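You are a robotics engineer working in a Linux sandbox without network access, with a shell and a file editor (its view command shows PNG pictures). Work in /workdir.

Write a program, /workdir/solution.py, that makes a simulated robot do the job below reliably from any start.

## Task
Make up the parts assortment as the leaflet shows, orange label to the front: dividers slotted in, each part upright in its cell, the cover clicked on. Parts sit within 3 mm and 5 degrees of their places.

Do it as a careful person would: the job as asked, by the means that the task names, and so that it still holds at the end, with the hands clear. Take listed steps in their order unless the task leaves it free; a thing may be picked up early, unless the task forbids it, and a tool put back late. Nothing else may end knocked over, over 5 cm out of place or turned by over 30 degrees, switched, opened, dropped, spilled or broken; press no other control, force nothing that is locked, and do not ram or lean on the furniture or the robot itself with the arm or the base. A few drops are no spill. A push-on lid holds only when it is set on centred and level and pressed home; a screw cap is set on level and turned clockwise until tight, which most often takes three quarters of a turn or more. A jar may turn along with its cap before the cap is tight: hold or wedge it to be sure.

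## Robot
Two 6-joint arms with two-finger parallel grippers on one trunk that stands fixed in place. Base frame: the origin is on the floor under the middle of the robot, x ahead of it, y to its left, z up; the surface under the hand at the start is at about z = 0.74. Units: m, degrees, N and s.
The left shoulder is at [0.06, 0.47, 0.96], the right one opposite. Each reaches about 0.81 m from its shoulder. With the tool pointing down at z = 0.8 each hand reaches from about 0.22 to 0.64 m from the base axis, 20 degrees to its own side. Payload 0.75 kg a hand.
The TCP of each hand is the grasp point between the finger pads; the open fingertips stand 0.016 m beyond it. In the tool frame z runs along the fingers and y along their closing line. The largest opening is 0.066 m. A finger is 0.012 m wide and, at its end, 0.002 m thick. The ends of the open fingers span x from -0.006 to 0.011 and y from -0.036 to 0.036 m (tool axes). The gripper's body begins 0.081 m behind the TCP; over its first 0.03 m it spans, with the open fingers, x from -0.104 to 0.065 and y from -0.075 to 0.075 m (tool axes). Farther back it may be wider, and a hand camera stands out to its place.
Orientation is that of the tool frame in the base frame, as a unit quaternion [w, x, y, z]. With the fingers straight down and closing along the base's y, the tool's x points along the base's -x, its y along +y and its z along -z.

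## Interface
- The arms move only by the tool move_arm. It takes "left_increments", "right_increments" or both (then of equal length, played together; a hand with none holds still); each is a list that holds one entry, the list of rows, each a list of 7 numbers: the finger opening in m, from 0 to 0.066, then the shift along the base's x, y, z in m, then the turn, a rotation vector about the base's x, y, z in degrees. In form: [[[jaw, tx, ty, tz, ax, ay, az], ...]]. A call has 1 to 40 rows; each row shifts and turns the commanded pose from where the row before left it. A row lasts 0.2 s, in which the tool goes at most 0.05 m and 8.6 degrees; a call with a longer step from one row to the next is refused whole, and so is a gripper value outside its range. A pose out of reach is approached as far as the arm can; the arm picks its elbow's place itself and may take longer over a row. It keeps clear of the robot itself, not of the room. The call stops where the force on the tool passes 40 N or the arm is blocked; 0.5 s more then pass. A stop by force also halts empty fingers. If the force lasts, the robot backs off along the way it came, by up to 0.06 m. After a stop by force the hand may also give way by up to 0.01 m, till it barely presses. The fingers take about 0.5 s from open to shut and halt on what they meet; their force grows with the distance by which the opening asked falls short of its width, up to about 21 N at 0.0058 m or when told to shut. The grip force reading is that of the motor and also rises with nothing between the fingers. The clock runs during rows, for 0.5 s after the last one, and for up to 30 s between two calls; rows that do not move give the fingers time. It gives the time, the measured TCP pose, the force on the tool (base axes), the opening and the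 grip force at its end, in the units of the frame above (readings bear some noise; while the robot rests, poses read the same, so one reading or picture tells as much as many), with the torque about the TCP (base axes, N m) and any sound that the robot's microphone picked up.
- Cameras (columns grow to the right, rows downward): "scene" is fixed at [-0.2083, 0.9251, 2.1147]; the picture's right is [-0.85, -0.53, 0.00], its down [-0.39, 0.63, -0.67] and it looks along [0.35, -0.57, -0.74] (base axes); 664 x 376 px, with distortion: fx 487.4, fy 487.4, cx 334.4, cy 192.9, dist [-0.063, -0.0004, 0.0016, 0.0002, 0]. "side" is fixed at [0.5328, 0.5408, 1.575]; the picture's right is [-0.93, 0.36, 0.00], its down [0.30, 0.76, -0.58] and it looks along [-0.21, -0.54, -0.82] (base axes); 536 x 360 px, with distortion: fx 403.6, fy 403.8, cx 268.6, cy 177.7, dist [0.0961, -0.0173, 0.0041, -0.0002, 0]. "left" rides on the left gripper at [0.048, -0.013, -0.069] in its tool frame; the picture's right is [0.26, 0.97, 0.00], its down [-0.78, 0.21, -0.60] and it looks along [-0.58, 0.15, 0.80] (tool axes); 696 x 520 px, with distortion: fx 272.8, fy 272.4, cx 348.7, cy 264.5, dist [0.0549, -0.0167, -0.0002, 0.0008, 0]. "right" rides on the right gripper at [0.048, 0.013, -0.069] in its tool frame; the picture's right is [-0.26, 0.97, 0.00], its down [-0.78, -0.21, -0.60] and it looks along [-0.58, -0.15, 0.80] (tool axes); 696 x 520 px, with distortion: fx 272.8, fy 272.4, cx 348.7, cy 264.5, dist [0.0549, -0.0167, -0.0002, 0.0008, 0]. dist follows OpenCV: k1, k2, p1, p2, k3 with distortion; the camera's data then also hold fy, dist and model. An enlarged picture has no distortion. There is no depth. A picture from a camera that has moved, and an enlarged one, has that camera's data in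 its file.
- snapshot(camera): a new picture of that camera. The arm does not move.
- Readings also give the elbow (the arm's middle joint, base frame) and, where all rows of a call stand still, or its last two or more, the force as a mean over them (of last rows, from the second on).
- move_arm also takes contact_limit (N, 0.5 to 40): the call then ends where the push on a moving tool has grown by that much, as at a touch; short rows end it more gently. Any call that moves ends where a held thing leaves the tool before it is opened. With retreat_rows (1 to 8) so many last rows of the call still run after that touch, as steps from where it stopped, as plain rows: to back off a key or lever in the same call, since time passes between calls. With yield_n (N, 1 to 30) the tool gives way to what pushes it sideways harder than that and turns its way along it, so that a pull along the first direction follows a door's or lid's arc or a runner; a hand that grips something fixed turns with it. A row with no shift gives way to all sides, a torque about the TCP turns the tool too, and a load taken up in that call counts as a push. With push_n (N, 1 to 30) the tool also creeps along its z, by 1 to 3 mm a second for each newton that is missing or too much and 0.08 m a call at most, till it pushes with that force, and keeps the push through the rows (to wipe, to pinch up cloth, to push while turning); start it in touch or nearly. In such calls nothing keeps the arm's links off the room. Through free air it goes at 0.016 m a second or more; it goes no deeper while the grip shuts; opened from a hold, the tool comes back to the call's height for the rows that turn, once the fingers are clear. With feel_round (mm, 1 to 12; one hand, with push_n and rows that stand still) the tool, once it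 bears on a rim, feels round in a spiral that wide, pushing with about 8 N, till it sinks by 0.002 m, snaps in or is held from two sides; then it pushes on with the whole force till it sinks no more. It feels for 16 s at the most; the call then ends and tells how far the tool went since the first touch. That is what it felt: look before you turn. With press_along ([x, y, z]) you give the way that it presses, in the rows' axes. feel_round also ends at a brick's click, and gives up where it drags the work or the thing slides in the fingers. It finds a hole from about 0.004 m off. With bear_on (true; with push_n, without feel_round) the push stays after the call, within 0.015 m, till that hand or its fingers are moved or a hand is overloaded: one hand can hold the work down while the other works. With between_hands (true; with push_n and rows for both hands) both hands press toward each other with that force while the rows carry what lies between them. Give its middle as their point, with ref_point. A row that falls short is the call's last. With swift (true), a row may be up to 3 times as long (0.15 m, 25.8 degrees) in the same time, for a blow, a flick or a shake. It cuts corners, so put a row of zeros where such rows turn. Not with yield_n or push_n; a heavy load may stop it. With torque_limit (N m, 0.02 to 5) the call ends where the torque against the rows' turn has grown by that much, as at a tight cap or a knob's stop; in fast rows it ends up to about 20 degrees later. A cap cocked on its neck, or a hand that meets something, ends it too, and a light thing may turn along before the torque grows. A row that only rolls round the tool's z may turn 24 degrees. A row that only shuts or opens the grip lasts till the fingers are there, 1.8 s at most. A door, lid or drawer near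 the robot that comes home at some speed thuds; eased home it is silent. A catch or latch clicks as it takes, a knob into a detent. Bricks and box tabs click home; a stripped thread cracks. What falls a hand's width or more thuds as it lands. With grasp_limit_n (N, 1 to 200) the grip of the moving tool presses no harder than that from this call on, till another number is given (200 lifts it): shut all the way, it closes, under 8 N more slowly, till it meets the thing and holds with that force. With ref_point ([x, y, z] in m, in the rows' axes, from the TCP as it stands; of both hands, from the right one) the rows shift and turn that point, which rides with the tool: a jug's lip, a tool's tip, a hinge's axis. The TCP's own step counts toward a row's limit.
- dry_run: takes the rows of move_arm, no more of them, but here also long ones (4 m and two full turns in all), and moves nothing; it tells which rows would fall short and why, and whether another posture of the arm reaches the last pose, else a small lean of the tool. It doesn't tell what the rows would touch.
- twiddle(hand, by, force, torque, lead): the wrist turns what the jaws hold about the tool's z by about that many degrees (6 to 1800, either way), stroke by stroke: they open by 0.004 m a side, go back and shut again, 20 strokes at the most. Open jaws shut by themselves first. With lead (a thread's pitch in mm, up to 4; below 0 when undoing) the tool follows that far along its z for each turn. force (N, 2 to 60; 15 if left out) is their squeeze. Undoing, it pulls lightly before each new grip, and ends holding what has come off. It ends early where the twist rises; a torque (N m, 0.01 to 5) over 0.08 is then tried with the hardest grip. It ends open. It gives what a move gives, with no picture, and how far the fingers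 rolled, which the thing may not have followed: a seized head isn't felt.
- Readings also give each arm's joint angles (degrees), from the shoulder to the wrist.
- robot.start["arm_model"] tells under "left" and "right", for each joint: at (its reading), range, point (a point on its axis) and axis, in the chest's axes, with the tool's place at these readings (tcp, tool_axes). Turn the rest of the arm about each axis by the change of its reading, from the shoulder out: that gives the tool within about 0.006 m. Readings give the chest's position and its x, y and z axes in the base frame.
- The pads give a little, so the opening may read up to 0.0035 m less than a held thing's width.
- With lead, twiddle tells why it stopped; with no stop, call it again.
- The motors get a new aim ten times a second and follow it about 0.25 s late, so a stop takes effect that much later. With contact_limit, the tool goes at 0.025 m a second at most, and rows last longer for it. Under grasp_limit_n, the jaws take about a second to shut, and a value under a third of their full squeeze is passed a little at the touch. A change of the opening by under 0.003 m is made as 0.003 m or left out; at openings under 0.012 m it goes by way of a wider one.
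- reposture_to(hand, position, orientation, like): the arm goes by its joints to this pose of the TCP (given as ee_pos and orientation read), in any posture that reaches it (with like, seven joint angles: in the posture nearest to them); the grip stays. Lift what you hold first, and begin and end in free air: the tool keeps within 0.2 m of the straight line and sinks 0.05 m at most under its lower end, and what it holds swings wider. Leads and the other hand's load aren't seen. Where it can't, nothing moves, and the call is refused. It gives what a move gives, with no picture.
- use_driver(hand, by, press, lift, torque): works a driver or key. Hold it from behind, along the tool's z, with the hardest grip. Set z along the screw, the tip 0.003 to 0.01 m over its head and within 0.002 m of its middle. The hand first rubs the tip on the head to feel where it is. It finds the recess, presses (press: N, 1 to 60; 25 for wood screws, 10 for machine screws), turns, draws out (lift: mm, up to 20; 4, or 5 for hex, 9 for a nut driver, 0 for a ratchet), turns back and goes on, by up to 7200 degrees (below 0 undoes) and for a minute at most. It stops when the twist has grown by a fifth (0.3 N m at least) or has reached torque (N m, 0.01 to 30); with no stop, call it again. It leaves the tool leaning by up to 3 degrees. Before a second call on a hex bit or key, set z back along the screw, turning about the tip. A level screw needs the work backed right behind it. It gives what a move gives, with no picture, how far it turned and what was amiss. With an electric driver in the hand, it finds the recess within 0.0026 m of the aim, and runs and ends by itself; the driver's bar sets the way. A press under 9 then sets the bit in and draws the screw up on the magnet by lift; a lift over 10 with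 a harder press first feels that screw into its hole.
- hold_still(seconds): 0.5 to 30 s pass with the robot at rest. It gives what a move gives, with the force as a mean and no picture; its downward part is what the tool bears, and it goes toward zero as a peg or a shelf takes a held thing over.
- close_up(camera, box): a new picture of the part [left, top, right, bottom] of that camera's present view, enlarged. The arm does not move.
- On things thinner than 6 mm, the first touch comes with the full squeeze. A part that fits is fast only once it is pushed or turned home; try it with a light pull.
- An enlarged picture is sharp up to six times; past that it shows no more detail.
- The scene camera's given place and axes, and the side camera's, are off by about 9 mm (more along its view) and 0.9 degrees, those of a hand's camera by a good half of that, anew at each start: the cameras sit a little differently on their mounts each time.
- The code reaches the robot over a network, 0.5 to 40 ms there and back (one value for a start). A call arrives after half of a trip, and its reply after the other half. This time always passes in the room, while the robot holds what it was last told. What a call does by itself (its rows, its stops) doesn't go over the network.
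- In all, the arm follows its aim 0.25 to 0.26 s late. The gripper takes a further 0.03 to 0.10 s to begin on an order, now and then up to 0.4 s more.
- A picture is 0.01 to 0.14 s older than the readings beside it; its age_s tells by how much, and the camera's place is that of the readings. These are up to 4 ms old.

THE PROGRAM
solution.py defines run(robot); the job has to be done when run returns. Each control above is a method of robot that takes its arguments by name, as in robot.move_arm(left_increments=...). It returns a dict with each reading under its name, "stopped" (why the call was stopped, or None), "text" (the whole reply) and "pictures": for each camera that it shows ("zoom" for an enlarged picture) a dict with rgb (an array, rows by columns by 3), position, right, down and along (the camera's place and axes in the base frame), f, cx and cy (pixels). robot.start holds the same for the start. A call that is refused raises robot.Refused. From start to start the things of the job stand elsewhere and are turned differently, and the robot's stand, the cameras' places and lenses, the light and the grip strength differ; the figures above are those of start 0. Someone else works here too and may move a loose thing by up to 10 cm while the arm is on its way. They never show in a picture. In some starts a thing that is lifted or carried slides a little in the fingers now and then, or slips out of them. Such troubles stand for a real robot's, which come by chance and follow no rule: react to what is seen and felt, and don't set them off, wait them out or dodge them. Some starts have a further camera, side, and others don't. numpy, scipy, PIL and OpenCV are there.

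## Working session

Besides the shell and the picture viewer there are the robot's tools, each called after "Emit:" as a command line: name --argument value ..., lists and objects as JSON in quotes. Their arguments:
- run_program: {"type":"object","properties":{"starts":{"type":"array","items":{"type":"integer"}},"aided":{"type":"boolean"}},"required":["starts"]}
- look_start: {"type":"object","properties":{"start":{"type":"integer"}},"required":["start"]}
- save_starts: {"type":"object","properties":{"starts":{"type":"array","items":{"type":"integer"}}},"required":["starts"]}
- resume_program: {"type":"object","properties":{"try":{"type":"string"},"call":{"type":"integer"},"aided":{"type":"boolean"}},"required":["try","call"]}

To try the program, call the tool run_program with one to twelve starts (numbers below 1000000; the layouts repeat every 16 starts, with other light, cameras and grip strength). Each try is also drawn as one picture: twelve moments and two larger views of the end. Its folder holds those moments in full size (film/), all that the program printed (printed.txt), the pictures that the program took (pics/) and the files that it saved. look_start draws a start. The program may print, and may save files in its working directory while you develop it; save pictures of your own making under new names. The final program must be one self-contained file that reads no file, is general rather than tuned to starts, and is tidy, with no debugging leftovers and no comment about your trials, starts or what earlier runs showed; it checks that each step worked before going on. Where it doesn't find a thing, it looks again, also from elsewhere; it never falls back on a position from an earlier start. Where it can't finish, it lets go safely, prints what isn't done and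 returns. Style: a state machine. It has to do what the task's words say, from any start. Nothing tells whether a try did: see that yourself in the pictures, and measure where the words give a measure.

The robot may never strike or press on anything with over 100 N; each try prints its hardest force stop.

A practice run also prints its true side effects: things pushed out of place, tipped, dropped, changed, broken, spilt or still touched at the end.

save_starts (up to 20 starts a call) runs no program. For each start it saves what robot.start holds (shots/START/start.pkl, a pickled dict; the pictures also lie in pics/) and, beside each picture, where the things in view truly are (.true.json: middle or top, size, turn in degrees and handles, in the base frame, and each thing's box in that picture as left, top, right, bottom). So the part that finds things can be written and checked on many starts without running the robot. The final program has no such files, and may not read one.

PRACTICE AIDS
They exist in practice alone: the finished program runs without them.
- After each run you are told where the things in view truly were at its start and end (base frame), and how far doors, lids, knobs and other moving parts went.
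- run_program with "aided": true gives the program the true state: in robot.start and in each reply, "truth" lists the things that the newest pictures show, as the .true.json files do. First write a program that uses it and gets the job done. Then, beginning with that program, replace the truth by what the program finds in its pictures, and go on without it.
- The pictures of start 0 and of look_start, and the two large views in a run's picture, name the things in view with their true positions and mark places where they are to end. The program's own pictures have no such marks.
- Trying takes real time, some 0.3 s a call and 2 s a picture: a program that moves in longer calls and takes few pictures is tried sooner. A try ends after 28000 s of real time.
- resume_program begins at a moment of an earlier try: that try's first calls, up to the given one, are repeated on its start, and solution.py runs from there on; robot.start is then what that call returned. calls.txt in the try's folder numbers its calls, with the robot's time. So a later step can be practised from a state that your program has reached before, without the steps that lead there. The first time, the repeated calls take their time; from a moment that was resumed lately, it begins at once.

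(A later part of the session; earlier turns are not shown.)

View /workdir/runs/051_start102/film.png

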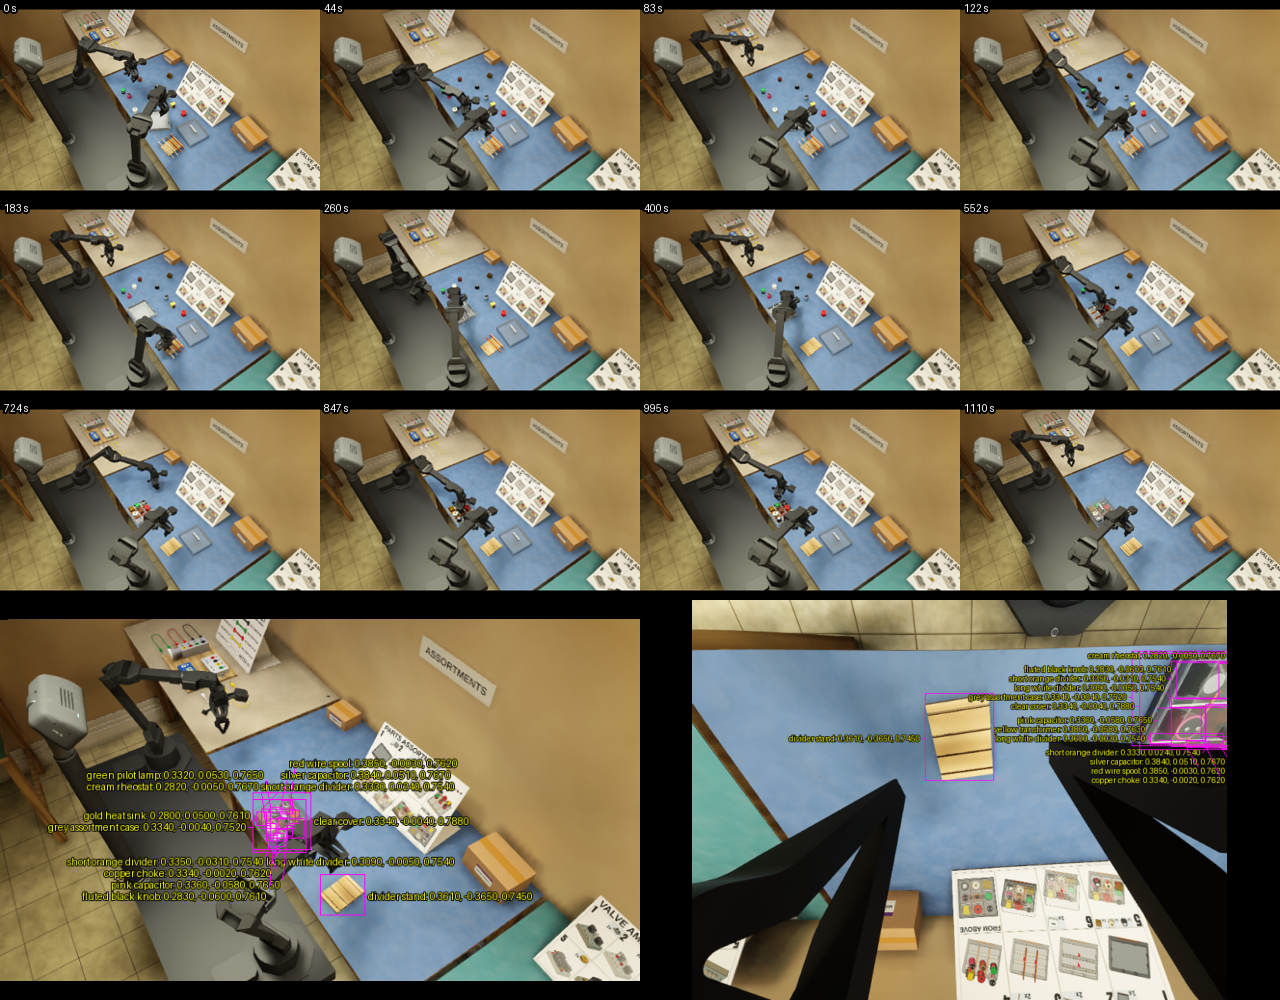

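```bash
cd /workdir && cmp solution.py runs/051_start96/solution.py && echo same; sed -n 1,30p solution.py; grep -nEi "start [0-9]|trial|debug|earlier run|TODO[^a-z=,.)\[ ]|truth|pickle|open\(" solution.py | head; grep -n "print(" solution.py; cat src/40_arm.py | sed -n 1,111p
```

```text
same
"""Makes up the parts assortment: case, dividers, nine parts, cover.

Every thing is modelled as a few coloured convex solids. The hand cameras measure poses by fitting the
edges of these models, which also corrects the arms' own readings. A state machine works through the
leaflet's steps and looks at the result of each one before it goes on.
Units are metres and degrees; the solids are written in millimetres.
"""
import collections
import functools
import itertools

import cv2
import numpy as np
from scipy import ndimage
from scipy.linalg import block_diag
from scipy.spatial import ConvexHull, cKDTree
from scipy.spatial.transform import Rotation

TABLE_Z = 0.74
UP = np.array([0.0, 0.0, 1.0])


# ---------------------------------------------------------------------------------------------- poses

def pose(position=(0, 0, 0), rotation=None):
    T = np.eye(4)
    T[:3, 3] = position
    if rotation is not None:
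        T[:3, :3] = rotation
    return T
1157:    def todo(self):
1814:        for thing in todo:
1949:        print(f"The {thing.name} left the fingers and is looked for.")
2127:            print("The assortment is made up.")
2129:            print("Not confirmed: the cover was heard to snap on, but is not seen in its place.")
2133:        print(f"Stopped because {self.trouble}.")
2134:        print("Not done:", ", ".join(thing.name for thing in self.bench.todo))


# ------------------------------------------------------------------------------------------------ arm

UPPER_ARM, FOREARM, HAND = np.array([0.06, 0.0, 0.3]), 0.3, 0.2
JOINT_AXES = (2, 1, 1, 0, 1, 0)
JOINT_LOW, JOINT_HIGH = np.array([-124, -64, 24, -114, 15, -169]), np.array([124, 70, 169, 114, 122, 169])
TOOL_ON_WRIST = pose((HAND, 0, 0), turn(1, 90))
OPEN = 0.066


class Chain:
    """The kinematics of one arm: waist, shoulder, elbow, forearm roll, wrist pitch and wrist roll."""

    def __init__(self, shoulder):
        self.shoulder = np.array(shoulder, float)

    def frames(self, joints):
        links = (self.shoulder, (0, 0, 0), UPPER_ARM, (FOREARM, 0, 0), (0, 0, 0), (0, 0, 0))
        frames = [np.eye(4)]
        for link, axis, angle in zip(links, JOINT_AXES, joints - (0, 0, 90, 0, 0, 0)):
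            frames.append(frames[-1] @ pose(link, turn(axis, angle)))
        return frames[1:]

    def forward(self, joints):
        return self.frames(joints)[-1] @ TOOL_ON_WRIST

    def solve(self, tool):
        """The joints for a tool pose or an array of them, elbow up; a pose too far away gives a straight elbow."""
        hand = tool @ inverse(TOOL_ON_WRIST)
        x, y, z = np.moveaxis(hand[..., :3, 3] - self.shoulder, -1, 0)
        upper, kink = np.linalg.norm(UPPER_ARM), np.arctan2(UPPER_ARM[0], UPPER_ARM[2])
        bend = np.arccos(np.clip((x * x + y * y + z * z - upper ** 2 - FOREARM ** 2) / (2 * upper * FOREARM), -1, 1))
        lean = np.arctan2(np.hypot(x, y), z) - np.arctan2(FOREARM * np.sin(bend), upper + FOREARM * np.cos(bend))
        arm = np.degrees(np.stack([np.arctan2(y, x), lean - kink, bend + kink], axis=-1))
        forearm = Rotation.from_euler("ZY", (arm @ [[1, 0], [0, 1], [0, 1]] - (0, 90)).reshape(-1, 2), degrees=True)
        M = forearm.inv().as_matrix().reshape(hand[..., :3, :3].shape) @ hand[..., :3, :3]
        wrist = [np.arctan2(M[..., 1, 0], -M[..., 2, 0]), np.arccos(np.clip(M[..., 0, 0], -1, 1)),
                 np.arctan2(M[..., 0, 1], M[..., 0, 2])]
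        return np.concatenate([arm, np.degrees(np.stack(wrist, axis=-1))], axis=-1)


class Drive:
    """Moves one arm's joints to wanted readings, making up for their sag and friction."""

    def __init__(self, robot, side):
        self.robot, self.side, self.reply = robot, side, robot.start
        self.chain = Chain((0.06, 0.47 if side == "left" else -0.47, 0.96))
        self.sag = np.array([0.0, -1.1, -0.45, 0.0, -0.2, 0.0])
        self.play = np.array([0.27, 0.75, 0.4, 0.2, 0.2, 0.2])
        self.way, self.jaw, self.snapped = np.zeros(6), OPEN, False
        self.reply = robot.reposture_to(hand=side, position=self.read("ee_pos"), orientation=self.read("orientation"),
                                        like=self.read("joint angles"))
        self.command = self.tool_reading(robot.start)

    def read(self, name):
        return self.reply[f"{self.side}_{name}"]

    def tool_reading(self, reply):
        w, x, y, z = reply[self.side + "_orientation"]
        return pose(reply[self.side + "_ee_pos"], Rotation.from_quat([x, y, z, w]).as_matrix())

    @property
    def joints(self):
        return self.chain.solve(self.tool_reading(self.reply))

    def send(self, commands, **options):
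        """Plays commanded poses as rows. Returns why they were cut short, or None."""
        rows = []
        for command in commands:
            step = twist_between(self.command, command)
            step[3:] = np.degrees(step[3:])
            count = int(max(np.linalg.norm(step[:3]) / 0.048, np.linalg.norm(step[3:]) / 8.4)) + 1
            rows += [[float(self.jaw), *(step / count).tolist()]] * count
            self.command = command
        for first in range(0, len(rows), 40):
            self.reply = self.robot.move_arm(**{self.side + "_increments": [rows[first:first + 40]]}, **options)
            self.snapped |= "heard: snap" in self.reply["text"]
            stopped = self.reply["stopped"] or ("out of reach" if "out of reach" in self.reply["text"] else None)
            if stopped:
                self.command = self.tool_reading(self.reply)
                return stopped
        return None

    def follow(self, path, free=True, **options):
        """Leads the joints through a path. In free air the lag that is left teaches sag and play."""
        start = self.joints
        last, aim, active, commands = start.copy(), self.chain.solve(self.command), np.zeros(6, bool), []
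        for joints in path:
            moving = np.abs(joints - last) > (0.04, 0.04, 0.06, 0.15, 0.15, 0.12)
            self.way[moving], last[moving] = np.sign(joints - last)[moving], joints[moving]
            active |= moving
            aim = np.where(active, joints + self.sag + self.way * self.play, aim)
            commands.append(self.chain.forward(aim))
        if free:
            eased = aim - 0.8 * active * self.way * self.play * (1, 1, 1, 0, 0, 0)  # so that the arm doesn't creep on
            commands += [commands[-1]] * 2 + [self.chain.forward(eased)]
        stopped = self.send(commands, **options)
        if free and not stopped:
            miss = np.clip(path[-1] - self.joints, -1.5, 1.5) * active
            self.sag += 0.45 * miss
            self.play[:3] += 0.06 * (miss * self.way)[:3]
        return stopped

    def relax(self):
        """Takes the push off the joints where they stand."""
        return self.send([self.chain.forward(self.joints + self.sag)] * 2)

    def set_jaw(self, opening, rows=2, **options):
        self.jaw = float(np.clip(opening, 0.0, OPEN))
        return self.send([self.command] * rows, **options)
```

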